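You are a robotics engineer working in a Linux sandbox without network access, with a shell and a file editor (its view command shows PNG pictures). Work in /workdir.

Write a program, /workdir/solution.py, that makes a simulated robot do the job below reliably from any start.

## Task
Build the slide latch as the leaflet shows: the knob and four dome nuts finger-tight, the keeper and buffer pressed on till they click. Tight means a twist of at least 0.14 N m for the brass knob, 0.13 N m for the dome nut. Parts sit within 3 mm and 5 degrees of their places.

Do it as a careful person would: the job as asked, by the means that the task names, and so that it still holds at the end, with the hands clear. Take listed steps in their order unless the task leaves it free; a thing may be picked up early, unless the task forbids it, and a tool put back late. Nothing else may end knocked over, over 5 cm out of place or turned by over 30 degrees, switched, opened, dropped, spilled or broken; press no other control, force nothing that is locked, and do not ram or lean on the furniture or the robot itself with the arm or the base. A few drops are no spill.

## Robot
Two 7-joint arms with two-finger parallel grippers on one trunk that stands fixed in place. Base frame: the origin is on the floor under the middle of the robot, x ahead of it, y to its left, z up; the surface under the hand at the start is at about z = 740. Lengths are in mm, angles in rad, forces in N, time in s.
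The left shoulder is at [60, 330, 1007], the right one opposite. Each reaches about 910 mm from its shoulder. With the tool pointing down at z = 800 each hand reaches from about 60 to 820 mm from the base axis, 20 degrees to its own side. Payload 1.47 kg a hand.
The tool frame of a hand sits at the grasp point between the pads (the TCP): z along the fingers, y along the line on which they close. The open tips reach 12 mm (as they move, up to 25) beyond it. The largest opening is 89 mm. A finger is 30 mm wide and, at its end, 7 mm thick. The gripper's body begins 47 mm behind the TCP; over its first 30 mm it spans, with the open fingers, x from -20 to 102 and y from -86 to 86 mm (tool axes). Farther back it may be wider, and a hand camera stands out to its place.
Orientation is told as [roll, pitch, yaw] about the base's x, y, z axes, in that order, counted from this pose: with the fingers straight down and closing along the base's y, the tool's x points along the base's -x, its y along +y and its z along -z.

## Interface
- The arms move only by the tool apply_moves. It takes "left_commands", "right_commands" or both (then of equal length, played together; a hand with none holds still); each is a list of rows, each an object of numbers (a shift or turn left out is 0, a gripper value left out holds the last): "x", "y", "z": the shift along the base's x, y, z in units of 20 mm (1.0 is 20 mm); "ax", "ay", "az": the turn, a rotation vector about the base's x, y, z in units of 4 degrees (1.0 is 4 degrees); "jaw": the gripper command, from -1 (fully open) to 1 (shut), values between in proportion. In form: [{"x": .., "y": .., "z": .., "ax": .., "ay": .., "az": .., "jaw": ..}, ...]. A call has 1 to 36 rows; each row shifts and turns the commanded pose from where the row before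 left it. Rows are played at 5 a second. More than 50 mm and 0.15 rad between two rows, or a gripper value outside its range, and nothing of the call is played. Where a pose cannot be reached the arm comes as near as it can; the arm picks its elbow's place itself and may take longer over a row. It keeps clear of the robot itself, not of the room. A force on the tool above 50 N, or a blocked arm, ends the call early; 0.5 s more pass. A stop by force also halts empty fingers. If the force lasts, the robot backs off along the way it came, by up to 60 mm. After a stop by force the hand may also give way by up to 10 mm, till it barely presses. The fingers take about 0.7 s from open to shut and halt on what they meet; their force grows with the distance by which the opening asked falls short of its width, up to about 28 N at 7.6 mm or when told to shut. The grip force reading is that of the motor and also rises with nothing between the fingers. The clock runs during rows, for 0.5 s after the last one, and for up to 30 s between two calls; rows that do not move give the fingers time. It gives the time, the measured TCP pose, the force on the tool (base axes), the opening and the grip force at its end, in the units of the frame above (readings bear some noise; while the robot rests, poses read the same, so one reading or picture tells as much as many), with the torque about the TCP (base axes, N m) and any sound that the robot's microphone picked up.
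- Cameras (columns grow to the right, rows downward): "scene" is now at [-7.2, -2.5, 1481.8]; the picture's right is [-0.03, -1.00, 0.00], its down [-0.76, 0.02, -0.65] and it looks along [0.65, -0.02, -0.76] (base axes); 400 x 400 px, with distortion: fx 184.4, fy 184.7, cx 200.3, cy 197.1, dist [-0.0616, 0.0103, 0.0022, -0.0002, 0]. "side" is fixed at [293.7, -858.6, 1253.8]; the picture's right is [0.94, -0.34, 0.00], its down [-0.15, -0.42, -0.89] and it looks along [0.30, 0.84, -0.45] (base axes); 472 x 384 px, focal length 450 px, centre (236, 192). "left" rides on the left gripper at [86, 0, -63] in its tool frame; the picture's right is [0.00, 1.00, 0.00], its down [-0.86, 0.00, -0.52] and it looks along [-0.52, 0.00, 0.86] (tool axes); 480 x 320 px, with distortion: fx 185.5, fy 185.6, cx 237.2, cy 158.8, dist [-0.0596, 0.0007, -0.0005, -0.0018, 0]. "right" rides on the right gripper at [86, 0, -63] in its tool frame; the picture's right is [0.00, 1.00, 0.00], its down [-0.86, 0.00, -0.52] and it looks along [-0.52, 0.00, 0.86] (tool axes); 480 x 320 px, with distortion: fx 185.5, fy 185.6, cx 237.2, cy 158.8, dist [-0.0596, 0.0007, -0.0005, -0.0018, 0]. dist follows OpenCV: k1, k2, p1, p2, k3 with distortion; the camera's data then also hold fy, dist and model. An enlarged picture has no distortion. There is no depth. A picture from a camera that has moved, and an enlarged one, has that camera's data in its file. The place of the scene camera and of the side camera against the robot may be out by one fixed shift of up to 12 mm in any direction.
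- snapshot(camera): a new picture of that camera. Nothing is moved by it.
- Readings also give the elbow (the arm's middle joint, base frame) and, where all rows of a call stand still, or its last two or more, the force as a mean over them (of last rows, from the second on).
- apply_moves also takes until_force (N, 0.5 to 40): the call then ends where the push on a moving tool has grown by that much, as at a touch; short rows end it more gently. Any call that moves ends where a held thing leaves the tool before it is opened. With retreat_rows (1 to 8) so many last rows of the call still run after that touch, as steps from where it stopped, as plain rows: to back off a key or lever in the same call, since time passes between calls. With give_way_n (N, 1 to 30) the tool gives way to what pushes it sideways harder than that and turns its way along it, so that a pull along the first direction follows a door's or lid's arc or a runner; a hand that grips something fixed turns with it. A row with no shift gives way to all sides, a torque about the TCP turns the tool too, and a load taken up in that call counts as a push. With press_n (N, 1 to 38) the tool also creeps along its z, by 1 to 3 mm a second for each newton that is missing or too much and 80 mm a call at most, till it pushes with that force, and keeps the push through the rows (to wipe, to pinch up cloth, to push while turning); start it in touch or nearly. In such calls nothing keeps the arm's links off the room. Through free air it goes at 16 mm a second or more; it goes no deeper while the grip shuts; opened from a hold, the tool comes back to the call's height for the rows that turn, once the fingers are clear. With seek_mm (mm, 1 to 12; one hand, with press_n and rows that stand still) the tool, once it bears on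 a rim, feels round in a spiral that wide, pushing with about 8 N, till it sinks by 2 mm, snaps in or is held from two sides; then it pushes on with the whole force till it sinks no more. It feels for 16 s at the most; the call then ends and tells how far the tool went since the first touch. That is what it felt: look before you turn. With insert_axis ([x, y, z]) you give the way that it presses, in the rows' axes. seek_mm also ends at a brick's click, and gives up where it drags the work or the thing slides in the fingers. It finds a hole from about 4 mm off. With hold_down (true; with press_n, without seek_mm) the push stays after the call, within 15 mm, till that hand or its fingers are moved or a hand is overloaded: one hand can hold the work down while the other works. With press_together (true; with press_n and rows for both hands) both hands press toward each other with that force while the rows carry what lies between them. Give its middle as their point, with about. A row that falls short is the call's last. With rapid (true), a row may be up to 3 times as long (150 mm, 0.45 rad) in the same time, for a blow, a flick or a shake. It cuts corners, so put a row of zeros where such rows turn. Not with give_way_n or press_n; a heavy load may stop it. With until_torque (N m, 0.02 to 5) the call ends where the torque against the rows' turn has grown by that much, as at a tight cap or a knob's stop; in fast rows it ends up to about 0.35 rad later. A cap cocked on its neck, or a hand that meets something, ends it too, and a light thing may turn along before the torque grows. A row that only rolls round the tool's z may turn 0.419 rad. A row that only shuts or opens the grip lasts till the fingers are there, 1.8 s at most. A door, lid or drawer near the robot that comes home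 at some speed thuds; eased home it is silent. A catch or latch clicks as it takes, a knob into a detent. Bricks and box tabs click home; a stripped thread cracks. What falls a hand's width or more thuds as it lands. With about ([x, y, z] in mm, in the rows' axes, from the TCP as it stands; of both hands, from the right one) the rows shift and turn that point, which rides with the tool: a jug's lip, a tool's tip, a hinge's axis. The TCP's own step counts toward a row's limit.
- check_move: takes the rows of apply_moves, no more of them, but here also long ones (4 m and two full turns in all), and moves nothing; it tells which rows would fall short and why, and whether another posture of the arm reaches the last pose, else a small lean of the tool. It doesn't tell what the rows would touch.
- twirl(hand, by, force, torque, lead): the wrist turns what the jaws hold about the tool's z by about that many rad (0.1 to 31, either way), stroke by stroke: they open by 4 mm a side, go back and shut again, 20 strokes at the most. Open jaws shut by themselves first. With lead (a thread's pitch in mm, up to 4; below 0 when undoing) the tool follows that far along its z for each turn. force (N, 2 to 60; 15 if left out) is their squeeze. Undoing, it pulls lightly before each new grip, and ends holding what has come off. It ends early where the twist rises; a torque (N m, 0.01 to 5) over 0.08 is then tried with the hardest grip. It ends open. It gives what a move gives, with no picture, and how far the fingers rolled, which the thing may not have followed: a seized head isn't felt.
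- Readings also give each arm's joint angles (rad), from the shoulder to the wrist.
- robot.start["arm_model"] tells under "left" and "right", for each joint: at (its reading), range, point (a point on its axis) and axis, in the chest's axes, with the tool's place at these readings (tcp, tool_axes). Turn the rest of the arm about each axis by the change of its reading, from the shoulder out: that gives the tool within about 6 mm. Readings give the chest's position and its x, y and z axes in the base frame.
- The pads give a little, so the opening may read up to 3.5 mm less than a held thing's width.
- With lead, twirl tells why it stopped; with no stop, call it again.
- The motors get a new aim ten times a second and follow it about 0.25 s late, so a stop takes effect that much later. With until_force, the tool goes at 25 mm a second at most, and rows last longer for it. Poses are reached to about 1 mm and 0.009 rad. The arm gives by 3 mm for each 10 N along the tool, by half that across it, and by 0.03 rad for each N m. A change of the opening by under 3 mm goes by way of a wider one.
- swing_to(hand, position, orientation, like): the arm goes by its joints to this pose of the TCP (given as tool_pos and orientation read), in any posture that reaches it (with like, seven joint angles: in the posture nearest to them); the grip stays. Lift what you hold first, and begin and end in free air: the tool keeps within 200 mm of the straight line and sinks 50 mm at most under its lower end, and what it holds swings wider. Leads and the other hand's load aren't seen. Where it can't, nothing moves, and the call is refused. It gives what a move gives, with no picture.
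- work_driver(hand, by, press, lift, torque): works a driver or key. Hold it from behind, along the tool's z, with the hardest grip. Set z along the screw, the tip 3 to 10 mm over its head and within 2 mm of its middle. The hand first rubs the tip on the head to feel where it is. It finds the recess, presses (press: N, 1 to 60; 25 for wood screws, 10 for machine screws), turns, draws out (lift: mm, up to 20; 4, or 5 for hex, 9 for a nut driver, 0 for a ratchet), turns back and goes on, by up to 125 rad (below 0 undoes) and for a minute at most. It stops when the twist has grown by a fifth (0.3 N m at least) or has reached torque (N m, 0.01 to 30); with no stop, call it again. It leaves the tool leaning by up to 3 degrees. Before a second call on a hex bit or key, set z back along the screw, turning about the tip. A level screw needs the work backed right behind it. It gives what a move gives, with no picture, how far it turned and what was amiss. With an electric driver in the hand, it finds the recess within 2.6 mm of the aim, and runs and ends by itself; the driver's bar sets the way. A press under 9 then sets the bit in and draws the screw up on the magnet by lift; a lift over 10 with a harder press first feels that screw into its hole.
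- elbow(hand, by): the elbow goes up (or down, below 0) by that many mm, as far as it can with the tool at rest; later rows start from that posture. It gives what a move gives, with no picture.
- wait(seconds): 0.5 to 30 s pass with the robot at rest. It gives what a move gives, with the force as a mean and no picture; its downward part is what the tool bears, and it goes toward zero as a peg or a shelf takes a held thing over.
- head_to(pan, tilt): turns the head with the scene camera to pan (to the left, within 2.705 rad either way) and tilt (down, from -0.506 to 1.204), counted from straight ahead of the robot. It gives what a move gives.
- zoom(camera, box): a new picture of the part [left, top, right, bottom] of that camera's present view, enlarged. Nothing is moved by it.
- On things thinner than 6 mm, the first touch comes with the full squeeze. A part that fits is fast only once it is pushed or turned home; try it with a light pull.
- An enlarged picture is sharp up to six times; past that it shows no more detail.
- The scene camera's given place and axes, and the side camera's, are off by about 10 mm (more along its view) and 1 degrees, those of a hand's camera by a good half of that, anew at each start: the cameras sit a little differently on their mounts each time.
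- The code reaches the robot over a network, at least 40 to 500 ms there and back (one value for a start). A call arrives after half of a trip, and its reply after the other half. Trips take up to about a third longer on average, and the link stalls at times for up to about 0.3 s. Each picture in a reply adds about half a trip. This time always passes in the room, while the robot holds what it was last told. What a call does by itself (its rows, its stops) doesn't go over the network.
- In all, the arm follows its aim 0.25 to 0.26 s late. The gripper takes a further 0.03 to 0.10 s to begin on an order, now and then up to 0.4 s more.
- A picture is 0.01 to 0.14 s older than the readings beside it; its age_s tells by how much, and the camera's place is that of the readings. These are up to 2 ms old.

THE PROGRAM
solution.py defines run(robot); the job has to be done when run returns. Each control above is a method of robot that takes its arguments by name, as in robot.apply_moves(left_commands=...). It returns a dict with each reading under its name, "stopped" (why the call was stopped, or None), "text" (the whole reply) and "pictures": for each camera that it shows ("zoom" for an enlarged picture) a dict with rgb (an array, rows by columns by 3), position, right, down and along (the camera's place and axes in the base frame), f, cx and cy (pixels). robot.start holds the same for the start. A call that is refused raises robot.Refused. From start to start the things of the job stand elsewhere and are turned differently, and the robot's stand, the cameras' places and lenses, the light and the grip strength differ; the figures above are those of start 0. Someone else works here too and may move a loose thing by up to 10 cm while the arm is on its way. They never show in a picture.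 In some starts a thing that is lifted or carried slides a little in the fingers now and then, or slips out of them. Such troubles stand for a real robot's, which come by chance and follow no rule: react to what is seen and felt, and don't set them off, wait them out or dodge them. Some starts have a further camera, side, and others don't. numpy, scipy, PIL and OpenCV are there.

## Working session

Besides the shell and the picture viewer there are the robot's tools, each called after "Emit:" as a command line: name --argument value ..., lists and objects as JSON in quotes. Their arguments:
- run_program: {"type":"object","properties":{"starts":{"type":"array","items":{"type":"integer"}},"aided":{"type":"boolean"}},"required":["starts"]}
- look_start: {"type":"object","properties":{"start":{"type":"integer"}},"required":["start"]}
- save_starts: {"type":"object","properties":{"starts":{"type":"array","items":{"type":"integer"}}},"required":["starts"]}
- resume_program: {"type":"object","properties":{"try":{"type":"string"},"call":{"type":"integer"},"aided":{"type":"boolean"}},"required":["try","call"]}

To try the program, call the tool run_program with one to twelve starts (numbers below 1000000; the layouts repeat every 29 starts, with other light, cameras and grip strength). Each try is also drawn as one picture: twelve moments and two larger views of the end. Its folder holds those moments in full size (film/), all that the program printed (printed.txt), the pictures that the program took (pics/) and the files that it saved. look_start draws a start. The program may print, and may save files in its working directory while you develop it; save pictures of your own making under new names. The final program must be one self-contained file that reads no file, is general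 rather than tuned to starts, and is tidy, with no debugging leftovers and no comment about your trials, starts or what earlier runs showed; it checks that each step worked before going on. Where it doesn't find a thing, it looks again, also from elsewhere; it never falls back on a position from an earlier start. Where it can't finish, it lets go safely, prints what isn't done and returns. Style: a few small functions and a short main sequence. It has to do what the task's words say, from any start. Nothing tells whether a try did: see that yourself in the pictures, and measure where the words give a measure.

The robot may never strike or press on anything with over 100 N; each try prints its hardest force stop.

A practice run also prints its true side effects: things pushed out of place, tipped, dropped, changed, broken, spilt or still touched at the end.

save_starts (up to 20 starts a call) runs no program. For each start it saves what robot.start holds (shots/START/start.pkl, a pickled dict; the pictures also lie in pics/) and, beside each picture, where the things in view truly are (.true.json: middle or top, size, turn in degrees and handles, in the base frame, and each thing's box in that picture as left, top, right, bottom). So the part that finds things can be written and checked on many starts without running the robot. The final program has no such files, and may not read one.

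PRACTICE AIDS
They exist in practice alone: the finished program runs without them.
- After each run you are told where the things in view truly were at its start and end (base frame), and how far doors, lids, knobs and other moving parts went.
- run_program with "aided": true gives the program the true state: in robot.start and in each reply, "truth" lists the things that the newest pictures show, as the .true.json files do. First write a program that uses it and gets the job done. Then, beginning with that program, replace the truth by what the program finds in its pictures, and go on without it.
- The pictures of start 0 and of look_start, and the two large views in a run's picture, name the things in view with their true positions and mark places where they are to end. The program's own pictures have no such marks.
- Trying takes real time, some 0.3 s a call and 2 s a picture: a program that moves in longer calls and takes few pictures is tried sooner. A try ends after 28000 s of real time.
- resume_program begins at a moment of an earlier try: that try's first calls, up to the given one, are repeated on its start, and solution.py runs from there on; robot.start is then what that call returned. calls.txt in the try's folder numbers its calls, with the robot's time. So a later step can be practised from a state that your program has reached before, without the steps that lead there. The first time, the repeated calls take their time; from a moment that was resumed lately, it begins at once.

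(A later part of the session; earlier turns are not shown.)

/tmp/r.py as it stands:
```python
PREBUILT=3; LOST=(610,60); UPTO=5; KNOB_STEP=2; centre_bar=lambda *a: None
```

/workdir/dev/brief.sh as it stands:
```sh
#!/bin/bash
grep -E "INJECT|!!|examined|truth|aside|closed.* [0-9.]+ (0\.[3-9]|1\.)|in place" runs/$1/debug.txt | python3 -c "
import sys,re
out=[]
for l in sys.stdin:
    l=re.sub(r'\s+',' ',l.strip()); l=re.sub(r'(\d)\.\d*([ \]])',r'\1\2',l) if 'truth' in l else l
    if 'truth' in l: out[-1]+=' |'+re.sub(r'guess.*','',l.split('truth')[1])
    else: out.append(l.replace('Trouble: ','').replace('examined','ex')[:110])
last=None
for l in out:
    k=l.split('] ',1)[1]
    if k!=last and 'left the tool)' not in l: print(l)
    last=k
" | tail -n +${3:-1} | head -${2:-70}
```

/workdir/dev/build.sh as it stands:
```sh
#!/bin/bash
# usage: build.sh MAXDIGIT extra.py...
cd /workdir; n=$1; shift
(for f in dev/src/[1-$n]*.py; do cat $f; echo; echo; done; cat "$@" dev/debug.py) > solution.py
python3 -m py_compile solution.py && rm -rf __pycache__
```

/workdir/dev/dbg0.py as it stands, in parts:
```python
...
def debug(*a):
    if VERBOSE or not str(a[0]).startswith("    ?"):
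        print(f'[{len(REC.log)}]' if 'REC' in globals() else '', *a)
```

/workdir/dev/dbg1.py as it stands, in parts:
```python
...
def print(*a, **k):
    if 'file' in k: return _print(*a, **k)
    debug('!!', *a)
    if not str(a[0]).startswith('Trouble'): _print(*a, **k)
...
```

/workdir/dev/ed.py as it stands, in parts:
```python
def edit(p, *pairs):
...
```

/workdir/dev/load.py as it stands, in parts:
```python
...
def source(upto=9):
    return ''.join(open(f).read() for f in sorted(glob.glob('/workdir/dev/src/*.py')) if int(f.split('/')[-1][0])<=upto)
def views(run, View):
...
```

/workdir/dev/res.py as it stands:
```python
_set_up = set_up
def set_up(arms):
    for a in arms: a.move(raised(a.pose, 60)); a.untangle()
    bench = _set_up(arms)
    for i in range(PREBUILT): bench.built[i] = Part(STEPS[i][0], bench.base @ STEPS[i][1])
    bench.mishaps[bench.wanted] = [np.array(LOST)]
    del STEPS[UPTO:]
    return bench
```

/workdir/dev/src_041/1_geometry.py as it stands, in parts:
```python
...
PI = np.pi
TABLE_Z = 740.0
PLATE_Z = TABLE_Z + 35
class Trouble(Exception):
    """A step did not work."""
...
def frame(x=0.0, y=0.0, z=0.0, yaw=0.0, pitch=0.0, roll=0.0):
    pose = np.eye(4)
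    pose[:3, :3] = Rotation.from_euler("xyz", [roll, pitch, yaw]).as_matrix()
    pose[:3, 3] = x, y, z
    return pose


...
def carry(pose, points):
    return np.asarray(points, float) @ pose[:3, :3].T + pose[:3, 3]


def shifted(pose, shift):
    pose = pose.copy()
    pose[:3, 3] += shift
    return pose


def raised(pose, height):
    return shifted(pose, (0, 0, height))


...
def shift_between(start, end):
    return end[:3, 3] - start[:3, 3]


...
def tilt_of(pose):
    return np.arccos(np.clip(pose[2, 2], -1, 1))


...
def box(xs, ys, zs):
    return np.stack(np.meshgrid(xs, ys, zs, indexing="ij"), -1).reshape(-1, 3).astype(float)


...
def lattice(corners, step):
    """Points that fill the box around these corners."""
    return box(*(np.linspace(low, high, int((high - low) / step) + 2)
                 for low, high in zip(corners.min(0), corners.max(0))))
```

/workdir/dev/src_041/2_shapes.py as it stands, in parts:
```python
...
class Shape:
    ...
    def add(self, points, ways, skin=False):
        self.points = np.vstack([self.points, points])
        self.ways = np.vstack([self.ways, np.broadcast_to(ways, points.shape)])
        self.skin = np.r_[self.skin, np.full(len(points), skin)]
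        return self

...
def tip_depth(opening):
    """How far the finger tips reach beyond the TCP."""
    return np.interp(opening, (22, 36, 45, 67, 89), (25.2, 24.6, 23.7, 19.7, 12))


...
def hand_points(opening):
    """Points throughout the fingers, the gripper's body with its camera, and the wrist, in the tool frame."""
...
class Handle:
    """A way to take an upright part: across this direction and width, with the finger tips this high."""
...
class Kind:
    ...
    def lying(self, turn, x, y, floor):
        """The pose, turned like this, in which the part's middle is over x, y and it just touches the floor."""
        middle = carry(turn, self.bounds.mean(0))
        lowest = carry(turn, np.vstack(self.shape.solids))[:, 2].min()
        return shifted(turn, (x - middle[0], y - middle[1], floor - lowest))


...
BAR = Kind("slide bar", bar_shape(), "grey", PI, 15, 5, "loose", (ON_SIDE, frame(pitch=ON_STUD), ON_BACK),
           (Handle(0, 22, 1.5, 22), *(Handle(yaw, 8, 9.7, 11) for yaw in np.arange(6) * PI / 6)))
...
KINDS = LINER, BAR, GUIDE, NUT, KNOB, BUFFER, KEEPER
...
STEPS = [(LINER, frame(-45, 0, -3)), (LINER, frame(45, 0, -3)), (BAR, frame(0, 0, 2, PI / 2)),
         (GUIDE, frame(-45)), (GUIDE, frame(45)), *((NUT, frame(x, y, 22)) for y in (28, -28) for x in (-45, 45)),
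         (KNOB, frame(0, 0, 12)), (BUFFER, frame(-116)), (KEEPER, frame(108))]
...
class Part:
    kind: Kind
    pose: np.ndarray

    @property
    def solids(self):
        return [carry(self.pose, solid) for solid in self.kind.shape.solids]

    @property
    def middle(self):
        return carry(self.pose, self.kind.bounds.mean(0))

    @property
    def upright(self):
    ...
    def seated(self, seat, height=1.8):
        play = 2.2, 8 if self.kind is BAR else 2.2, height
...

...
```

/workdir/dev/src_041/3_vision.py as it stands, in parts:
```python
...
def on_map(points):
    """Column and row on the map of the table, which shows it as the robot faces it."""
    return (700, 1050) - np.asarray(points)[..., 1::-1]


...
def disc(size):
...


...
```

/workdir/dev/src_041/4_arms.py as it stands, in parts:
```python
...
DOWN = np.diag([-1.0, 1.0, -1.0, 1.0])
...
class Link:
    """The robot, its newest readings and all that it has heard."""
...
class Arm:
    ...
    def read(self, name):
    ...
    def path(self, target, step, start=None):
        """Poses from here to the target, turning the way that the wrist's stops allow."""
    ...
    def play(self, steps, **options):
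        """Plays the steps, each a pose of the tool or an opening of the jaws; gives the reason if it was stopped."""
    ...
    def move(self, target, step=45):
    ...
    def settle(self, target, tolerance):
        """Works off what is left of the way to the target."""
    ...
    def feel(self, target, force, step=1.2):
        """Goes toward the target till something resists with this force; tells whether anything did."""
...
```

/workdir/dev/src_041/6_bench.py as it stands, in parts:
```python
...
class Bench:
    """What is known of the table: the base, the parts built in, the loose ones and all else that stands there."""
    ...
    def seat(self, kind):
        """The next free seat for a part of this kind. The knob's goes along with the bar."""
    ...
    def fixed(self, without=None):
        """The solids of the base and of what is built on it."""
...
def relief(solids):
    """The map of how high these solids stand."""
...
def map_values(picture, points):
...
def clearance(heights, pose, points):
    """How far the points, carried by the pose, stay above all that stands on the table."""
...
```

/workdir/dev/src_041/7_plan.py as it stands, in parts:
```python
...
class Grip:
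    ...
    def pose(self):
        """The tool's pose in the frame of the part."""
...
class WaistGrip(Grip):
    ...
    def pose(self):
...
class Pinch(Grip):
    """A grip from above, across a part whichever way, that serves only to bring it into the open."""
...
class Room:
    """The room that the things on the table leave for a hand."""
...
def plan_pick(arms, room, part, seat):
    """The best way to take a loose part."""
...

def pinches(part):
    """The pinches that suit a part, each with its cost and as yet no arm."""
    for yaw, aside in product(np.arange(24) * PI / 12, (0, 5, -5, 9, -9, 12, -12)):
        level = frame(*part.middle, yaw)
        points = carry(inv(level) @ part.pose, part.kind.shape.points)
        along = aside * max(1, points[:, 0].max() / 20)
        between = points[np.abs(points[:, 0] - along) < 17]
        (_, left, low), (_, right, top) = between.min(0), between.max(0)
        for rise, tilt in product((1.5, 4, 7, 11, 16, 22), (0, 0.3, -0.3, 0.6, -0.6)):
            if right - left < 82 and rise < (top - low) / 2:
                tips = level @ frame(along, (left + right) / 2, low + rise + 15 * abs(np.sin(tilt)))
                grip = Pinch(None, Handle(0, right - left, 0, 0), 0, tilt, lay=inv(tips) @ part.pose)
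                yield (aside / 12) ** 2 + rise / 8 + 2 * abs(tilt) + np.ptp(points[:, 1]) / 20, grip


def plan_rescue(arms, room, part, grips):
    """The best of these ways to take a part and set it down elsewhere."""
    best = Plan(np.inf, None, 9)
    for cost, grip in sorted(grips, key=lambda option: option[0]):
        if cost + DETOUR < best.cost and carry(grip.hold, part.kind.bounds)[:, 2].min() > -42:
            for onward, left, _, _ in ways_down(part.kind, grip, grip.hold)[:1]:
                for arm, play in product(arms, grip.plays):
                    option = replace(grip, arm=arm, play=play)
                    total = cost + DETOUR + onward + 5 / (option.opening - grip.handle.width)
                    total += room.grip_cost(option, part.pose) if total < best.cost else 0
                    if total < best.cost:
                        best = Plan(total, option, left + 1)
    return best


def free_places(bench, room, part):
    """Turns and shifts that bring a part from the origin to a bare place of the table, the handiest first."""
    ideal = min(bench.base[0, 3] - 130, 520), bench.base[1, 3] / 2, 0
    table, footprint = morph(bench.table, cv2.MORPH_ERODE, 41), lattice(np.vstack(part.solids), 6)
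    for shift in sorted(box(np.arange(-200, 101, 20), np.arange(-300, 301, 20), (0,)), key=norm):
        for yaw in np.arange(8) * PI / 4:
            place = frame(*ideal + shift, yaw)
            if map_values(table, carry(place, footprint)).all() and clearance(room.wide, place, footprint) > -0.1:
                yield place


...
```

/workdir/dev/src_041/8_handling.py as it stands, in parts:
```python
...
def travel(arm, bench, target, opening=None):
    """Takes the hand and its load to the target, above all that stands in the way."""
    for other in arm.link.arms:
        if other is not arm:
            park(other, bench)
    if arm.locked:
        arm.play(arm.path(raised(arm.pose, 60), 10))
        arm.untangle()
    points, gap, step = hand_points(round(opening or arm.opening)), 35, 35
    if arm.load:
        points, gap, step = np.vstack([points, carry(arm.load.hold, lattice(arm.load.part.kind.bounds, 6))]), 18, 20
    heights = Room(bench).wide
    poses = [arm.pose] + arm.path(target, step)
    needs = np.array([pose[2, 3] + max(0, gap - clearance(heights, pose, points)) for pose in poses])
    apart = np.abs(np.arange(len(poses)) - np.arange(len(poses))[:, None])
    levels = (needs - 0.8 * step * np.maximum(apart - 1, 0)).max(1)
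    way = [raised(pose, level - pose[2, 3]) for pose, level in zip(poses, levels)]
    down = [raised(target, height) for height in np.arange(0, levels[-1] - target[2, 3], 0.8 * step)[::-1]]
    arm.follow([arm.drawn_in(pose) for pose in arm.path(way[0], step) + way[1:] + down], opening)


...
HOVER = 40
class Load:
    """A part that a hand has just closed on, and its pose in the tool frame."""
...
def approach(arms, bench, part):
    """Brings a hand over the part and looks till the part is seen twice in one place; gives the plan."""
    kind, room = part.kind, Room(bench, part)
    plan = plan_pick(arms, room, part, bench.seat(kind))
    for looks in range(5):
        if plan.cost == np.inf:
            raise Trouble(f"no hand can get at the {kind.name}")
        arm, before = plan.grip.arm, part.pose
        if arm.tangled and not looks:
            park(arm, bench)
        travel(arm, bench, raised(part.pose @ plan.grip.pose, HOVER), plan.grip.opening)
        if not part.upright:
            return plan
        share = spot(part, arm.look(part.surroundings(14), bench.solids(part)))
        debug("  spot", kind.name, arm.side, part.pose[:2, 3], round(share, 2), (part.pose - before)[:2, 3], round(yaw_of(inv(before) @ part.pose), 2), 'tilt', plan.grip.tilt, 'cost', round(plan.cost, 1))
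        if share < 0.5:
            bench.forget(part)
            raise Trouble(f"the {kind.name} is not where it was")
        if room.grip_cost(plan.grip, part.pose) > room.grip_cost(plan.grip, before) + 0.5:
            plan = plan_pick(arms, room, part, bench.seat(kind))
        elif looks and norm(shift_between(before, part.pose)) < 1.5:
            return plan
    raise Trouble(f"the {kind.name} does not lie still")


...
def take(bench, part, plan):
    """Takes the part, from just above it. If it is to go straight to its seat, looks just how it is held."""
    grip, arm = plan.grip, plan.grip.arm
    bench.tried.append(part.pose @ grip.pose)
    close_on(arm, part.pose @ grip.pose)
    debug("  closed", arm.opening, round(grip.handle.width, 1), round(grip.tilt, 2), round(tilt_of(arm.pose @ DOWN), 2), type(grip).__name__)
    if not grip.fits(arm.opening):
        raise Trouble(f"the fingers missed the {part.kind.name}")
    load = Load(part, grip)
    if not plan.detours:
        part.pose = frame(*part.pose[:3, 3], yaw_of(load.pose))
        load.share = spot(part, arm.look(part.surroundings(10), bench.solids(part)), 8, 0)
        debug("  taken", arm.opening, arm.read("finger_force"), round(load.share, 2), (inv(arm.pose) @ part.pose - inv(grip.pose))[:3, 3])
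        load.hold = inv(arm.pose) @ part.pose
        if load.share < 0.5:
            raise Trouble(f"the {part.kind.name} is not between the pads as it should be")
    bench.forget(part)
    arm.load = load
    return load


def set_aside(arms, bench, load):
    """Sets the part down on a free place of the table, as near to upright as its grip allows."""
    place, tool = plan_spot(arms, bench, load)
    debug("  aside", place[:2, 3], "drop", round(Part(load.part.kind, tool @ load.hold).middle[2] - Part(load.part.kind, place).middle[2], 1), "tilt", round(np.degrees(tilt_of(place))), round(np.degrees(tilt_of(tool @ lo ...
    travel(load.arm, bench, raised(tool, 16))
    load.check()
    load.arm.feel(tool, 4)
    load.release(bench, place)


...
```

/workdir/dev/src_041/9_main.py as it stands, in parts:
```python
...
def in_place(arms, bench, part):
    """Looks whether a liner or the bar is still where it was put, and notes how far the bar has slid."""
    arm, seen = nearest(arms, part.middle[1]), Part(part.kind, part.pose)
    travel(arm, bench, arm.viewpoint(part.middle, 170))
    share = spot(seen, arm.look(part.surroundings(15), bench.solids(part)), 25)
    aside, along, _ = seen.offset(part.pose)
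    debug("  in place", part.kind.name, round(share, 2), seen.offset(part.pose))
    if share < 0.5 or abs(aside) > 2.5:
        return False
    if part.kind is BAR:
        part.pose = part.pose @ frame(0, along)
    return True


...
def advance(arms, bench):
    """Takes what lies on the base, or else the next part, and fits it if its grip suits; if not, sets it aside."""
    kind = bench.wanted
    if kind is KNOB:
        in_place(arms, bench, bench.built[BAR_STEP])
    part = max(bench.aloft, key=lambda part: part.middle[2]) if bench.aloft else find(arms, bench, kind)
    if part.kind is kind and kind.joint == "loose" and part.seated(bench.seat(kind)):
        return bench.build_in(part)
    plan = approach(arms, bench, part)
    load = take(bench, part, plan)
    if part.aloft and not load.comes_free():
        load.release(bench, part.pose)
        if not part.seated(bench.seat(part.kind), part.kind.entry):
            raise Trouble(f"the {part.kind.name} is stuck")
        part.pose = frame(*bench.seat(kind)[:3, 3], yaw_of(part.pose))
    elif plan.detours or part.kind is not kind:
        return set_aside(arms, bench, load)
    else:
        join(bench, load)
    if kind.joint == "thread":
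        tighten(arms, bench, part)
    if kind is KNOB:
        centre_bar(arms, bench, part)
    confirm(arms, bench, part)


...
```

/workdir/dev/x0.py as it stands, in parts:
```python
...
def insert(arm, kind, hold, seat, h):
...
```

```bash
cd /workdir; for s in 181 152 125; do echo == $s; grep -E "base \[|survey" runs/041_start$s/debug.txt | cut -c1-420 | head -3; dev/brief.sh 041_start$s 200 | grep -n "" | tail -42 | head -16; done
```

```text
== 181
[37] base [ 725.13 -130.    774.71] -0.22207192370449214
[56] survey [('dome nut', 528, -182), ('dome nut', 551, -92), ('buffer', 562, -247), ('dome nut', 593, -336), ('knob', 641, -146), ('keeper', 746, -337), ('guide', 724, 111), ('slide bar', 815, -107), ('dome nut', 598, -69), ('guide', 616, 93), ('liner', 641, 15), ('liner', 832, 166)]
[467] survey [('guide', 616, 94), ('dome nut', 527, -180), ('dome nut', 556, -117), ('buffer', 562, -246), ('dome nut', 584, -115), ('knob', 641, -146), ('dome nut', 595, -339), ('keeper', 747, -335)]
28:[516] !! the right hand did not get where it should (stopped in row 9 (right hand): the held thing left the to
29:[534] ex guide 0.95 [583.65 -32.85 750.58] tilt 0 | [584.0, -33.0, 751] tilt 0 yaw -129 
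30:[758] INJECT dome nut [650. -96. 821.] lean 0.3
31:[777] ex dome nut 0.87 [ 526.37 -180.07 749. ] tilt 0 | [526.0, -180.0, 749] tilt 0 yaw -43 
32:[791] !! the right hand did not get where it should (stopped in row 10 (right hand): the held thing left the t
33:[810] ex dome nut 0.83 [ 580.55 -151.9 748.7 ] tilt 3 | [580.0, -152.0, 749] tilt 0 yaw -32 
34:[887] ex dome nut 0.86 [640.73 -72.68 747.6 ] tilt 105 | [641.0, -73.0, 748] tilt 105 yaw -112 
35:[891] closed 19.5 18.5 1.7 0.14 WaistGrip
36:[891] aside [520. -74.39] drop -0.7 tilt 90 90 hand 0.13
37:[908] ex dome nut 0.91 [519.1 -65.74 748.32] tilt 91 | [519.0, -66.0, 748] tilt 90 yaw 0 
38:[915] closed 19.8 18.5 1.4 0.19 WaistGrip
39:[915] aside [520. -65.] drop 3.9 tilt 0 14 hand 1.15
40:[934] ex dome nut 0.91 [518.69 -64.49 749. ] tilt 1 | [519.0, -65.0, 749] tilt 0 yaw -120 
41:[947] INJECT dome nut [ 652. -148. 820.] lean 0.0
42:[966] ex dome nut 0.69 [ 657.89 -178.23 747.43] tilt 2 | [658.0, -177.0, 749] tilt 0 yaw 132 
43:[966] !! no hand can get at the dome nut.
== 152
[37] base [ 725.06 -129.98  775.  ] -1.3843648738791625
[57] survey [('dome nut', 526, -182), ('dome nut', 551, -92), ('buffer', 562, -247), ('dome nut', 595, -338), ('knob', 641, -147), ('keeper', 747, -336), ('guide', 725, 111), ('slide bar', 814, -107), ('dome nut', 597, -69), ('guide', 616, 93), ('liner', 641, 15), ('liner', 832, 166)]
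[170] survey [('guide', 616, 93), ('guide', 725, 111), ('dome nut', 599, -67), ('dome nut', 527, -180), ('dome nut', 549, -91), ('knob', 640, -146), ('slide bar', 813, -107), ('dome nut', 596, -339), ('keeper', 747, -336), ('buffer', 563, -247)]
18:[327] closed 10.0 10 0.1 0.35 WaistGrip
19:[327] aside [500. -64.99] drop 11.6 tilt 0 54 hand 0.63
20:[346] ex slide bar 0.86 [506.78 -66.82 750.31] tilt 90 | [507.0, -67.0, 751] tilt 90 yaw -91 
21:[350] aside [500. -64.99] drop 6.4 tilt 0 54 hand 0.63
22:[371] ex slide bar 0.94 [489.71 -65.5 747.14] tilt 2 | [490.0, -65.0, 748] tilt 0 yaw -89 
23:[408] INJECT guide [680. -11. 804.] lean 0.0
24:[429] ex guide 0.87 [635.86 -17.44 751.47] tilt 90 | [636.0, -18.0, 752] tilt 90 yaw -10 
25:[433] closed 79.8 80 1.4 0.17 WaistGrip
26:[433] aside [500. -64.99] drop 1.8 tilt 0 14 hand 1.15
27:[452] ex guide 0.95 [496.16 -65.45 750.53] tilt 0 | [496.0, -65.0, 751] tilt 0 yaw 0 
28:[489] ex guide 0.95 [724.27 111.16 750.43] tilt 0 | [724.0, 111.0, 751] tilt 0 yaw 57 
29:[498] aside [500. -64.99] drop -4.0 tilt 0 0 hand 0.0
30:[517] ex guide 0.93 [501.13 -66.07 750.4 ] tilt 1 | [501.0, -66.0, 751] tilt 0 yaw -180 
31:[565] INJECT dome nut [ 724. -131. 821.] lean 0.6
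32:[584] ex dome nut 0.9 [ 526.34 -179.97 749.27] tilt 1 | [526.0, -180.0, 749] tilt 0 yaw -43 
33:[696] ex dome nut 0.89 [550.7 -91.76 749.38] tilt 2 | [551.0, -92.0, 749] tilt 0 yaw -98 
== 125
[36] base [674.84 -30.01 774.98] 0.37808306277464787
[55] survey [('dome nut', 431, -152), ('dome nut', 459, -325), ('liner', 458, -5), ('buffer', 514, -79), ('keeper', 587, -48), ('dome nut', 649, -269), ('dome nut', 761, -182), ('knob', 865, -217), ('liner', 752, 88), ('slide bar', 551, 109), ('guide', 544, 280), ('guide', 763, 272)]
13:[294] ex guide 0.9 [622.35 66.29 773.26] tilt 39 | [622.0, 66.0, 773] tilt 38 yaw 106 
14:[300] aside [520. -15.01] drop -4.0 tilt 0 0 hand 0.7
15:[318] ex guide 0.94 [520.02 -15.62 750.81] tilt 0 | [520.0, -16.0, 751] tilt 0 yaw -180 
16:[357] ex guide 0.93 [763.9 273.27 750.95] tilt 1 | [764.0, 273.0, 751] tilt 0 yaw -46 
17:[404] INJECT dome nut [ 558. -187. 775.] lean 0.3
18:[425] ex dome nut 0.88 [ 648.74 -269.61 749.41] tilt 1 | [649.0, -270.0, 749] tilt 0 yaw -146 
19:[533] ex dome nut 0.89 [ 430.68 -153.46 749.57] tilt 1 | [431.0, -154.0, 749] tilt 0 yaw -29 
20:[545] INJECT dome nut [684. -81. 822.] lean -0.45
21:[563] ex dome nut 0.91 [ 759.47 -183.2 749.19] tilt 1 | [759.0, -183.0, 749] tilt 0 yaw 137 
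22:[634] ex dome nut 0.86 [ 604.5 -166.76 748.34] tilt 90 | [604.0, -167.0, 748] tilt 90 yaw 36 
23:[638] !! something is in the fingers' way.
24:[655] ex dome nut 0.9 [ 604.38 -166.84 748.57] tilt 91 | [604.0, -167.0, 748] tilt 90 yaw 36 
25:[659] closed 0.0 21.6 0.6 0.6 Pinch
26:[659] !! the fingers missed the dome nut.
27:[678] ex dome nut 0.87 [ 604.32 -166.91 748.91] tilt 89 | [604.0, -167.0, 748] tilt 90 yaw 36 
28:[685] !! the fingers missed the dome nut.
```

```bash
cd /workdir; cat > /tmp/e.py <<'EOF'
import sys; sys.path.insert(0,'/workdir/dev')
from ed import edit
edit('9_main.py',
 ('''    if share < 0.5 or abs(aside) > 2.5:
        return False
    if part.kind is BAR:
        part.pose = part.pose @ frame(0, along)
    return True
''','''    if part.kind is not BAR:
        return share > 0.75 and seen.seated(part.pose)
    if share < 0.5 or abs(aside) > 2.5:
        return False
    part.pose = part.pose @ frame(0, along)
    return True
'''),
 ('''    plan = approach(arms, bench, part)
    load = take''','''    plan = approach(arms, bench, part)
    if not plan.grip:
        return drag(arms, bench, part)
    load = take'''))
edit('2_shapes.py',('''    kind: Kind
    pose: np.ndarray

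''','''    kind: Kind
    pose: np.ndarray
    misses: int = 0  # how often in a row the fingers failed to get hold of it

'''))
edit('7_plan.py',
 (('def pinches(part):','def plan_rescue'),'''def pinches(part):
    """The pinches in which the pads cover the part where it is widest, each with its cost and as yet no arm."""
    for yaw, aside in product(np.arange(24) * PI / 12, (0, 5, -5, 9, -9, 12, -12)):
        level = inv(part.pose) @ frame(*part.middle, yaw)
        points = carry(inv(level), part.kind.shape.points)
        along = aside * max(1, points[:, 0].max() / 20)
        between = points[np.abs(points[:, 0] - along) < 17]
        (_, left, low), (_, right, top) = between.min(0), between.max(0)
        for rise, tilt in product((1.5, 4, 7, 11, 16, 22), (0, 0.3, -0.3, 0.6, -0.6)):
            tips = frame(along, (left + right) / 2, low + rise + 15 * abs(np.sin(tilt)))
            x, y, z = carry(inv(tips @ frame(pitch=tilt)), between).T
            covered = y[(np.abs(x) < 13) & (z > 2.5)]
            if rise < (top - low) / 2 and len(covered) and right - left < min(82, np.ptp(covered) + 1.5):
                grip = Pinch(None, Handle(0, right - left, 0, 0), 0, tilt, lay=inv(level @ tips))
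                yield (aside / 12) ** 2 + rise / 8 + 2 * abs(tilt) + np.ptp(points[:, 1]) / 20, grip


'''),
 ('def free_places(','''def plan_drag(arms, room, part):
    """How shut fingers can bear on a part's top and draw it into the open: (arm, the tool's pose, the shift)."""
    points = carry(part.pose, part.kind.shape.points)
    top = points[points[:, 2] > points[:, 2].max() - 0.5].mean(0)
    free = cv2.distanceTransform(np.uint8(room.tight < points[:, 2].min() + 5), cv2.DIST_L2, 5)
    tools = [(3 * abs(tilt), frame(*top, yaw, tilt) @ frame(-aside) @ DOWN @ frame(z=-tip_depth(0)))
             for yaw in np.arange(16) * PI / 8
             for tilt, aside in ((0, 0), (0, 9), (0, -9), (0.25, 14), (0.5, 14), (-0.25, -14), (-0.5, -14))]
    best = np.inf, None
    for yaw, length in product(np.arange(16) * PI / 8, (15, 30)):
        way = carry(frame(yaw=yaw), box(np.linspace(0, length, 4), (0,), (0,)))
        gaps = map_values(free, part.middle + way)
        for (cost, tool), arm in product(tools, arms) if gaps.min() > min(gaps[0] - 2, 20) else ():
            cost += 100 / (min(gaps[-1], 60) + 5)
            if cost < best[0]:
                cost += max(room.cost(arm, shifted(tool, shift), 0) for shift in way)
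                best = min(best, (cost, (arm, tool, way[-1])), key=lambda option: option[0])
    if not best[1]:
        raise Trouble(f"no hand can get at the {part.kind.name}")
    return best[1]


def free_places('''))
edit('8_handling.py',
 ('''    """Brings a hand over the part and looks till the part is seen twice in one place; gives the plan."""''',
  '''    """Brings a hand over the part and looks till it is seen twice in one place; gives the plan, if a grip suits."""'''),
 ('''        if plan.cost == np.inf:
            raise Trouble(f"no hand can get at the {kind.name}")
''','''        if not plan.grip or part.misses > 1:
            return None
'''),
 ('''    bench.tried.append(part.pose @ grip.pose)
''','''    bench.tried.append(part.pose @ grip.pose)
    part.misses += 1
'''),
 ('''    load = Load(part, grip)
    if not plan''','''    load, part.misses = Load(part, grip), 0
    if not plan'''),
 ('def set_aside(','''def drag(arms, bench, part):
    """Bears lightly on a part that the fingers cannot get round, and draws it into the open."""
    part.misses = 0
    arm, tool, shift = plan_drag(arms, Room(bench, part), part)
    debug("  drag", arm.side, tool[:3, 3], round(tilt_of(tool @ DOWN), 2), shift)
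    travel(arm, bench, raised(tool, 12), 0)
    arm.settle(raised(tool, 6), 0.8)
    arm.feel(raised(tool, -4), 3, 0.8)
    debug("  bears", (arm.pose - tool)[:3, 3], arm.read("contact_force"))
    arm.feel(shifted(arm.pose, shift), 10, 2)
    debug("  dragged", (arm.pose - tool)[:3, 3], arm.read("contact_force"))
    part.pose = shifted(part.pose, shift_between(tool, arm.pose) * (1, 1, 0))
    bench.mishaps.setdefault(part.kind, []).append(part.middle[:2])
    arm.move(raised(arm.pose, HOVER), 15)


def set_aside('''),
 ('''    points, gap, step = hand_points(round(opening or arm.opening)), 35, 35''',
  '''    points, gap, step = hand_points(round(arm.opening if opening is None else opening)), 35, 35'''))
edit('9_main.py',('''    if not plan.grip:
        return drag''','''    if not plan:
        return drag'''))
EOF
python3 /tmp/e.py
cat > dev/t_hug.py <<'EOF'
import sys,time; sys.path.insert(0,'/workdir/dev')
from load import *
exec(source(9)); exec(open('/workdir/dev/dbg0.py').read())
class Fake: start={"left_width":0,"right_width":0}
arms=Link(Fake()).arms
rng=np.random.default_rng(int(sys.argv[1]))
for kind in [k for k in KINDS if k.name in sys.argv[3].split(",") or sys.argv[3]=="all"]:
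    for rep in range(int(sys.argv[2])):
        rest=([frame()]+list(kind.rests))[rng.integers(len(kind.rests)+1)]
        base=frame(rng.choice([525,575,625,675,725]),rng.choice([-130,-30,20]),PLATE_Z,-PI/2); B=Bench(base)
        B.table[on_map([860,0])[1]:on_map([300,0])[1],150:1250]=True
        k=[i for i,s in enumerate(STEPS) if s[0] is kind][0]
        for i in range(k): B.built[i]=Part(STEPS[i][0],base@STEPS[i][1])
        H=relief(B.fixed()); floor=TABLE_Z if sys.argv[4]=='table' else PLATE_Z
        for _ in range(100000):
            x,y=base[0,3]+rng.uniform(-110,110),base[1,3]+rng.uniform(-200,200)
            part=Part(kind,kind.lying(frame(yaw=rng.uniform(-PI,PI))@rest,x,y,floor))
            pts=np.vstack([lattice(s,3) for s in kind.shape.solids]) if kind.size>30 else kind.shape.points
            if clearance(H,part.pose,pts)>-0.3 and map_values(H,[part.middle])[0]>floor-1 and (floor>TABLE_Z or clearance(cv2.dilate(H,disc(15)),part.pose,pts)<-1): break
        else: continue
        B.add(part)
        s=f"{kind.name} {np.degrees(tilt_of(rest)):.0f} base {base[0,3]:.0f} at {x-base[0,3]:.0f},{y-base[1,3]:.0f}:"; t=time.time()
        try:
          for i in range(4):
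            room=Room(B,part); p=plan_pick(arms,room,part,B.seat(kind)); g=p.grip
            if g is None:
                arm,tool,sh=plan_drag(arms,room,part); s+=f' DRAG {arm.side[0]} {tilt_of(tool@DOWN):.2f} {sh[:2].round()}'
                part.pose=shifted(part.pose,sh)
                if floor>TABLE_Z and map_values(H,[part.middle])[0]<floor-1: s+=' (off)'
                continue
            s+=f" [{type(g).__name__} w{g.handle.width:.0f} hand {tilt_of(part.pose@g.pose@DOWN):.2f} c{p.cost:.1f}]"; break
          else: s+=' ENDLESS'
        except Trouble as e: s+=f' TROUBLE {e}'
        print(s,f'{time.time()-t:.0f}s',flush=True)
EOF
(python3 dev/t_hug.py 1 30 "dome nut" table > /tmp/a.txt &  python3 dev/t_hug.py 2 30 "dome nut" plate > /tmp/b.txt; wait); cat /tmp/a.txt /tmp/b.txt
```

```text
dome nut 90 base 625 at 67,-123: [WaistGrip w18 hand 0.03 c13.4] 5s
dome nut 109 base 575 at 72,154: [Pinch w22 hand 0.00 c19.1] 6s
dome nut 90 base 575 at 72,-134: [Pinch w22 hand 0.00 c19.3] 6s
dome nut 109 base 675 at -69,-43: [WaistGrip w17 hand 0.00 c12.9] 5s
dome nut 0 base 725 at -64,162: [Grip w17 hand 0.24 c3.1] 0s
dome nut 90 base 675 at -47,-161: [WaistGrip w18 hand 0.03 c11.9] 5s
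dome nut 103 base 675 at 67,-93: [Pinch w21 hand 0.00 c19.9] 6s
dome nut 103 base 625 at 73,-129: [Pinch w22 hand 0.00 c19.5] 6s
dome nut 90 base 525 at -49,165: [Pinch w20 hand 0.00 c19.2] 7s
dome nut 0 base 675 at -72,-6: [Grip w17 hand 0.00 c2.0] 0s
dome nut 90 base 675 at -67,-158: [Pinch w20 hand 0.00 c19.0] 7s
dome nut 90 base 625 at -71,129: [Pinch w21 hand 0.00 c19.3] 7s
dome nut 103 base 675 at -70,129: [Pinch w22 hand 0.00 c19.3] 6s
dome nut 90 base 525 at 66,156: [WaistGrip w18 hand 0.03 c11.9] 5s
dome nut 0 base 575 at -66,53: [Grip w18 hand 0.00 c5.6] 1s
dome nut 90 base 725 at -67,165: [WaistGrip w18 hand 0.03 c12.1] 5s
dome nut 0 base 675 at 66,57: [Pinch w19 hand 0.30 c21.4] 1s
dome nut 109 base 525 at -11,170: [WaistGrip w18 hand 1.13 c11.6] 5s
dome nut 0 base 525 at 67,42: [Grip w17 hand 0.00 c2.8] 1s
dome nut 109 base 725 at -68,-53: [Pinch w21 hand 0.00 c19.7] 6s
dome nut 103 base 625 at 71,131: [WaistGrip w18 hand 0.20 c12.5] 5s
dome nut 0 base 575 at -23,160: [Grip w17 hand 0.00 c2.9] 1s
dome nut 0 base 575 at -69,142: [Grip w17 hand 0.00 c1.2] 0s
dome nut 109 base 625 at 72,54: [Pinch w22 hand 0.00 c19.6] 7s
dome nut 103 base 675 at 72,57: [Pinch w22 hand 0.30 c20.9] 7s
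dome nut 109 base 725 at -7,-165: [WaistGrip w18 hand 0.25 c14.0] 6s
dome nut 0 base 575 at -41,-164: [Grip w17 hand 0.00 c3.3] 1s
dome nut 109 base 725 at 65,164: [Pinch w21 hand 0.30 c20.2] 7s
dome nut 103 base 675 at 70,154: [WaistGrip w18 hand 0.40 c12.0] 5s
dome nut 0 base 725 at 68,-23: [Grip w18 hand 0.24 c6.3] 1s
dome nut 109 base 575 at -34,4: [WaistGrip w17 hand 0.50 c8.8] 5s
dome nut 90 base 725 at -35,9: [WaistGrip w18 hand 0.31 c8.0] 5s
dome nut 90 base 525 at 20,106: [WaistGrip w18 hand 0.17 c8.1] 5s
dome nut 0 base 575 at 26,2: [Grip w17 hand 0.18 c1.7] 0s
dome nut 109 base 675 at 26,3: [Pinch w21 hand 0.00 c20.0] 6s
dome nut 103 base 625 at 42,22: [Pinch w22 hand 0.00 c19.5] 6s
dome nut 109 base 575 at -29,9: [WaistGrip w18 hand 0.27 c14.0] 6s
dome nut 109 base 725 at 25,-86: [Pinch w21 hand 0.30 c21.0] 6s
dome nut 90 base 725 at -8,127: [WaistGrip w18 hand 1.09 c8.3] 5s
dome nut 0 base 525 at -31,79: [Grip w17 hand 0.36 c4.1] 1s
dome nut 103 base 625 at 28,77: [Pinch w21 hand 0.00 c20.8] 7s
dome nut 103 base 675 at 39,-3: [WaistGrip w18 hand 0.90 c9.1] 5s
dome nut 0 base 675 at -32,-124: [Grip w17 hand 0.12 c1.2] 0s
dome nut 109 base 625 at -18,-93: [WaistGrip w18 hand 0.27 c13.5] 5s
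dome nut 103 base 525 at -39,-127: [WaistGrip w18 hand 0.48 c7.7] 4s
dome nut 90 base 625 at -34,-3: [WaistGrip w18 hand 0.77 c8.5] 5s
dome nut 109 base 575 at 40,99: [WaistGrip w17 hand 0.50 c7.7] 4s
dome nut 103 base 625 at -42,95: [WaistGrip w18 hand 0.40 c7.8] 4s
dome nut 109 base 675 at -6,-112: [WaistGrip w18 hand 1.03 c11.3] 5s
dome nut 0 base 625 at -34,82: [Grip w17 hand 0.06 c2.4] 0s
dome nut 0 base 675 at 42,8: [Grip w17 hand 0.00 c1.2] 0s
dome nut 109 base 625 at 43,-103: [WaistGrip w18 hand 0.38 c13.2] 5s
dome nut 90 base 675 at 20,-128: [WaistGrip w18 hand 0.17 c6.6] 4s
dome nut 0 base 725 at 36,103: [Grip w17 hand 0.18 c1.5] 0s
dome nut 0 base 675 at -34,-2: [Grip w17 hand 0.06 c1.3] 0s
dome nut 103 base 725 at -43,-2: [WaistGrip w18 hand 0.48 c7.7] 5s
dome nut 90 base 675 at 36,-135: [WaistGrip w18 hand 1.07 c7.5] 5s
dome nut 109 base 725 at 37,-135: [WaistGrip w18 hand 1.13 c8.1] 5s
dome nut 103 base 675 at -32,-79: [WaistGrip w18 hand 1.12 c10.6] 6s
dome nut 90 base 675 at 8,-110: [WaistGrip w18 hand 0.17 c8.5] 5s
```

```bash
cd /workdir; for s in 181 152 125 126 130; do echo == $s; grep -E "STEP|INJECT" runs/041_start$s/debug.txt | grep -E "round 1 |INJECT dome" | tail -5; done; dev/brief.sh 041_start152 200 | tail -n +33 | head -14;  dev/brief.sh 041_start130 200 | tail -4; sed -n 945,968p runs/041_start181/calls.txt | cut -c1-150
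```

```text
== 181
[658] STEP 6 dome nut round 1 t 1486.8
[738] STEP 7 dome nut round 1 t 1644.7
[758] INJECT dome nut [650. -96. 821.] lean 0.3
[875] STEP 8 dome nut round 1 t 1922.8
[947] INJECT dome nut [ 652. -148.  820.] lean 0.0
== 152
[476] STEP 4 guide round 1 t 1121.4
[545] STEP 5 dome nut round 1 t 1265.1
[565] INJECT dome nut [ 724. -131.  821.] lean 0.6
[680] STEP 6 dome nut round 1 t 1513.5
[712] INJECT dome nut [ 719. -161.  821.] lean 0.6
== 125
[383] STEP 5 dome nut round 1 t 814.5
[404] INJECT dome nut [ 558. -187.  775.] lean 0.3
[519] STEP 6 dome nut round 1 t 1076.5
[545] INJECT dome nut [684. -81. 822.] lean -0.45
[622] STEP 7 dome nut round 1 t 1280.0
== 126
[509] STEP 6 dome nut round 1 t 1046.5
[538] INJECT dome nut [ 604. -125.  819.] lean 0.0
[616] STEP 7 dome nut round 1 t 1279.4
[642] INJECT dome nut [ 584. -117.  833.] lean 0.3
[765] STEP 8 dome nut round 1 t 1550.3
== 130
[383] STEP 3 guide round 1 t 1116.4
[475] STEP 4 guide round 1 t 1331.3
[746] STEP 5 dome nut round 1 t 2189.6
[807] STEP 6 dome nut round 1 t 2315.4
[826] INJECT dome nut [ 577. -102.  822.] lean 0.0
[696] ex dome nut 0.89 [550.7 -91.76 749.38] tilt 2 | [551.0, -92.0, 749] tilt 0 yaw -98 
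[712] INJECT dome nut [ 719. -161. 821.] lean 0.6
[733] ex dome nut 0.88 [ 797.2 -141.49 748.04] tilt 108 | [797.0, -141.0, 748] tilt 108 yaw -177 
[733] !! no hand can get at the dome nut.
[750] ex dome nut 0.86 [ 797.07 -141.43 747.98] tilt 108 | [797.0, -141.0, 748] tilt 108 yaw -177 
[750] !! no hand can get at the dome nut.
[767] ex dome nut 0.85 [ 797.14 -141.39 748.11] tilt 108 | [797.0, -141.0, 748] tilt 108 yaw -177 
[767] !! no hand can get at the dome nut.
[785] ex dome nut 0.89 [ 797.19 -141.41 747.74] tilt 108 | [797.0, -141.0, 748] tilt 108 yaw -177 
[785] !! no hand can get at the dome nut.
[801] ex dome nut 0.87 [ 797.27 -141.56 748.16] tilt 108 | [797.0, -141.0, 748] tilt 108 yaw -177 
[801] !! no hand can get at the dome nut.
[818] ex dome nut 0.89 [ 797.44 -141.57 747.98] tilt 108 | [797.0, -141.0, 748] tilt 108 yaw -177 
[818] !! no hand can get at the dome nut.
[1090] !! the fingers missed the dome nut.
[1092] !! Stopped, since the dome nut could not be fitted. Not fitted: dome nut, dome nut, dome nut, knob, buf
[1098] !! RESULT ['dome nut', 'dome nut', 'dome nut', 'knob', 'buffer', 'keeper'] worst 106.0 t 3104.6
[1098] !! calls 1098 pictures 238 real s 4532
945 2108.4 s wait
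946 2108.7 s zoom
947 2111.8 s apply_moves
948 2113.1 s apply_moves
949 2115.2 s apply_moves
950 2116.4 s apply_moves
951 2119.5 s apply_moves
952 2120.8 s wait
953 2121.1 s zoom
954 2123.6 s apply_moves
955 2124.6 s apply_moves
956 2126.0 s wait
957 2126.3 s zoom
958 2133.7 s apply_moves
959 2135.0 s wait
960 2135.4 s zoom
961 2139.4 s apply_moves
962 2140.8 s wait
963 2141.1 s zoom
964 2145.0 s apply_moves
965 2146.3 s wait
966 2146.7 s zoom
967 2157.4 s apply_moves
968 2162.5 s apply_moves
```

```bash
cd /workdir; echo 'PREBUILT=8; LOST=(652,-148); UPTO=9; KNOB_STEP=2; centre_bar=lambda *a: None' > /tmp/r.py; dev/build.sh 9 dev/dbg1.py /tmp/r.py dev/res.py
```

```text
(no output)
```

Emit:
resume_program --try "041_start181" --call 953 --aided true

```text
start 181: the program ran to its end; ended at 2641 s after 236 calls; force stops 0; side effects: none; picture: runs/042_start181/film.png
truly, at the start (base frame, mm): nylon liner middle [832.0, 167.0, 748.0], turned -57.0 degrees; bolt guide middle [724.0, 111.0, 751.0], turned 57.0 degrees; nylon liner middle [641.0, 16.0, 748.0], turned -76.0 degrees; bolt guide middle [615.0, 93.0, 751.0], turned 152.0 degrees; slide bar middle [814.0, -107.0, 748.0], turned 103.0 degrees; brass knob middle [641.0, -146.0, 760.0], turned 44.0 degrees; dome nut middle [594.0, -339.0, 749.0], turned -156.0 degrees; dome nut middle [598.0, -67.0, 749.0], turned -158.0 degrees; dome nut middle [526.0, -180.0, 749.0], turned -43.0 degrees; dome nut middle [551.0, -92.0, 749.0], turned -98.0 degrees; brass keeper middle [747.0, -336.0, 751.0], turned 112.0 degrees; rubber buffer middle [562.0, -247.0, 749.0], turned 86.0 degrees; cracked wheel middle [645.0, 280.0, 751.0], turned -90.0 degrees; combination spanner middle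 [560.0, 445.0, 757.0], turned -90.0 degrees; spanner rest middle [560.0, 445.0, 747.0], turned -90.0 degrees; cheek plate middle [720.0, 423.0, 818.0], turned -90.0 degrees
truly, at the end (base frame, mm): nylon liner middle [725.0, -176.0, 780.0], turned -90.0 degrees; bolt guide middle [724.0, -85.0, 786.0], turned 89.0 degrees; nylon liner middle [725.0, -85.0, 780.0], turned -90.0 degrees; bolt guide middle [725.0, -175.0, 786.0], turned -91.0 degrees; slide bar middle [725.0, -130.0, 785.0], turned -90.0 degrees; brass knob middle [641.0, -146.0, 760.0], turned 44.0 degrees; dome nut middle [753.0, -85.0, 806.0], turned -16.0 degrees; dome nut middle [753.0, -175.0, 806.0], turned -17.0 degrees; dome nut middle [697.0, -85.0, 806.0], turned 103.0 degrees; dome nut middle [697.0, -175.0, 806.0], turned -138.0 degrees; brass keeper middle [747.0, -336.0, 751.0], turned 112.0 degrees; rubber buffer middle [562.0, -247.0, 749.0], turned 86.0 degrees; combination spanner middle [560.0, 445.0, 757.0], turned -90.0 degrees; spanner rest middle [560.0, 445.0, 747.0], turned -90.0 degrees; scrap tray middle [570.0, 670.0, 754.0], turned -90.0 degrees; axle nut middle [720.0, 455.0, 826.0], turned -90.0 degrees
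RESULT ok worst 1.1 t 2640.6
calls 236 pictures 53 real s 413
```

```bash
cd /workdir; grep -v "? rest\|stroke " runs/042_start181/debug.txt | cut -c1-200 | head -50
```

```text
[23] calibrated right 5 0.84 [-0.1   5.74 -2.79  3.85  6.05 -7.88 -2.23  8.13 -0.25 12.02]
[40] calibrated left 5 0.77 [ 2.76 -5.63  7.67  1.48  9.07  6.48  0.07 -0.02  0.    0.01]
[40] base [ 725.09 -129.9   774.75] -0.19122809435123678
[59] survey [('buffer', 563, -247), ('dome nut', 655, -180), ('knob', 641, -147), ('keeper', 746, -337)]
[59] STEP 8 dome nut round 1 t 2238.1
[63]   changes []
[72]   examined dome nut 0.86 [ 657.67 -177.21  749.04] tilt 4
[72]     truth [658.0, -177.0, 749.0] tilt 0 yaw 132.0 guess [ 655. -180.  749.] 22s
[72]   drag right [ 649.67 -181.17  783.66] 0.0 [-21.21 -21.21   0.  ]
[75]   bears [-0.97  0.27 -0.46] [0.7 0.2 1.1]
[76]   dragged [-22.27 -20.53  -0.86] [0.1 0.1 0.4]
[77] STEP 8 dome nut round 2 t 2288.5
[82]   changes []
[91]   examined dome nut 0.59 [ 654.55 -179.79  747.78] tilt 11
[91]     truth [655.0, -180.0, 749.0] tilt 0 yaw 132.0 guess [ 636. -198.  749.] 18s
[140] survey [('buffer', 562, -246), ('knob', 641, -147), ('dome nut', 656, -181), ('keeper', 747, -336)]
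[150]   examined dome nut 0.83 [ 654.7  -180.23  748.64] tilt 1
[150]     truth [655.0, -180.0, 749.0] tilt 0 yaw 132.0 guess [ 656. -181.  749.] 21s
[150]   drag right [ 646.48 -183.85  783.66] 0.0 [-21.21 -21.21   0.  ]
[154]   bears [-0.08  0.35 -0.26] [-0.3 -0.1  0.8]
[155]   dragged [-20.48 -21.25  -0.16] [ 0.  -0.4 -0.1]
[156] STEP 8 dome nut round 3 t 2460.6
[159]   changes []
[168]   examined dome nut 0.91 [ 649.32 -187.19  749.13] tilt 3
[168]     truth [649.0, -187.0, 749.0] tilt 0 yaw 132.0 guess [ 634. -202.  749.] 19s
[172]   spot dome nut right [ 649.25 -186.91] 0.81 [0.1  0.68] -0.0 tilt 0.06 cost 3.0
[175]   spot dome nut right [ 649.08 -186.79] 0.81 [-0.17  0.12] 0.01 tilt 0.06 cost 3.0
[178]   closed 16.8 17 0.06 0.05 Grip
[180]   taken 16.8 27.8 0.89 [-0.08 -0.55 -0.23]
[183]   in hand 0.82 0.89 [0.08 0.05 0.14] [0.01 7.83 0.15]
[190]   lower 4 [-0.06  0.39  7.21] [ 0.8 -0.6 -0.2] []
[191]   turned [0.11 0.48 7.01] [-3.3 -1.3  4.1]
[196]   pull True [0.1 0.  0. ] [ 0.7  0.4 -0.4] []
[198]   strokes right 0 240
[215]   creep in vain 4.04 [0.04 0.02 0.04 0.   0.03] 17.0
[225]   creep 4.04 [0.24 0.32 0.32] 17.4
[226]   tight after 4.64 turns
[229]   seen 0.88 [ 0.48  0.07 -0.51] [-0.19 -0.66 18.41]
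[236] !! RESULT ok worst 1.1 t 2640.6
[236] !! calls 236 pictures 53 real s 413
```

```bash
cd /workdir; cat > /tmp/e.py <<'EOF'
import sys; sys.path.insert(0,'/workdir/dev')
from ed import edit
edit('8_handling.py',
 ('''    arm.feel(shifted(arm.pose, shift), 10, 2)
''','''    bearing = raised(arm.pose, -1.5)
    arm.play([bearing] + arm.path(shifted(bearing, shift), 2, bearing), until_force=12)
'''),
 ('''shift_between(tool, arm.pose) * (1, 1, 0))
    bench.mishaps''','''shift_between(tool, arm.pose) * (0.6, 0.6, 0))
    bench.mishaps'''))
EOF
python3 /tmp/e.py; echo 'PREBUILT=6; LOST=(797,-141); UPTO=9; KNOB_STEP=2; centre_bar=lambda *a: None' > /tmp/r.py; dev/build.sh 9 dev/dbg1.py /tmp/r.py dev/res.py; sed -n 712,720p runs/041_start152/calls.txt; grep -A3 "^\[712\]" runs/041_start152/debug.txt
```

```text
712 1572.9 s apply_moves
713 1574.0 s apply_moves
714 1575.9 s apply_moves
715 1577.0 s apply_moves
716 1581.2 s apply_moves
717 1582.4 s swing_to
718 1587.1 s apply_moves
719 1588.3 s wait
720 1588.6 s zoom
[712] INJECT dome nut [ 719. -161.  821.] lean 0.6
[714] !! Trouble: the right hand did not get where it should (the held thing left the tool).
[714] STEP 6 dome nut round 2 t 1575.9
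[724]   changes []
```

Emit:
resume_program --try "041_start152" --call 718 --aided true

```text
start 152: the program ran to its end; ended at 2848 s after 571 calls; force stops 0; side effects: none; picture: runs/043_start152/film.png
truly, at the start (base frame, mm): nylon liner middle [832.0, 167.0, 748.0], turned -57.0 degrees; bolt guide middle [724.0, 111.0, 751.0], turned 57.0 degrees; nylon liner middle [641.0, 16.0, 748.0], turned -76.0 degrees; bolt guide middle [615.0, 93.0, 751.0], turned 152.0 degrees; slide bar middle [814.0, -107.0, 748.0], turned 103.0 degrees; brass knob middle [641.0, -146.0, 760.0], turned 44.0 degrees; dome nut middle [594.0, -339.0, 749.0], turned -156.0 degrees; dome nut middle [598.0, -67.0, 749.0], turned -158.0 degrees; dome nut middle [526.0, -180.0, 749.0], turned -43.0 degrees; dome nut middle [551.0, -92.0, 749.0], turned -98.0 degrees; brass keeper middle [747.0, -336.0, 751.0], turned 112.0 degrees; rubber buffer middle [562.0, -247.0, 749.0], turned 86.0 degrees
truly, at the end (base frame, mm): nylon liner middle [725.0, -175.0, 780.0], turned -90.0 degrees; bolt guide middle [726.0, -175.0, 786.0], turned 90.0 degrees; nylon liner middle [725.0, -84.0, 780.0], turned -90.0 degrees; bolt guide middle [725.0, -85.0, 786.0], turned -91.0 degrees; slide bar middle [725.0, -130.0, 785.0], turned -90.0 degrees; brass knob middle [641.0, -146.0, 760.0], turned 44.0 degrees; dome nut middle [697.0, -175.0, 806.0], turned 161.0 degrees; dome nut middle [753.0, -175.0, 806.0], turned -18.0 degrees; dome nut middle [753.0, -85.0, 806.0], turned 43.0 degrees; dome nut middle [697.0, -85.0, 806.0], turned 102.0 degrees; brass keeper middle [747.0, -336.0, 751.0], turned 112.0 degrees; rubber buffer middle [562.0, -247.0,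 749.0], turned 86.0 degrees; combination spanner middle [560.0, 445.0, 757.0], turned -90.0 degrees; spanner rest middle [560.0, 445.0, 747.0], turned -90.0 degrees; scrap tray middle [570.0, 670.0, 754.0], turned -90.0 degrees; cheek plate middle [720.0, 423.0, 818.0], turned -90.0 degrees
RESULT ok worst 1.1 t 2847.8
calls 571 pictures 119 real s 1929
```

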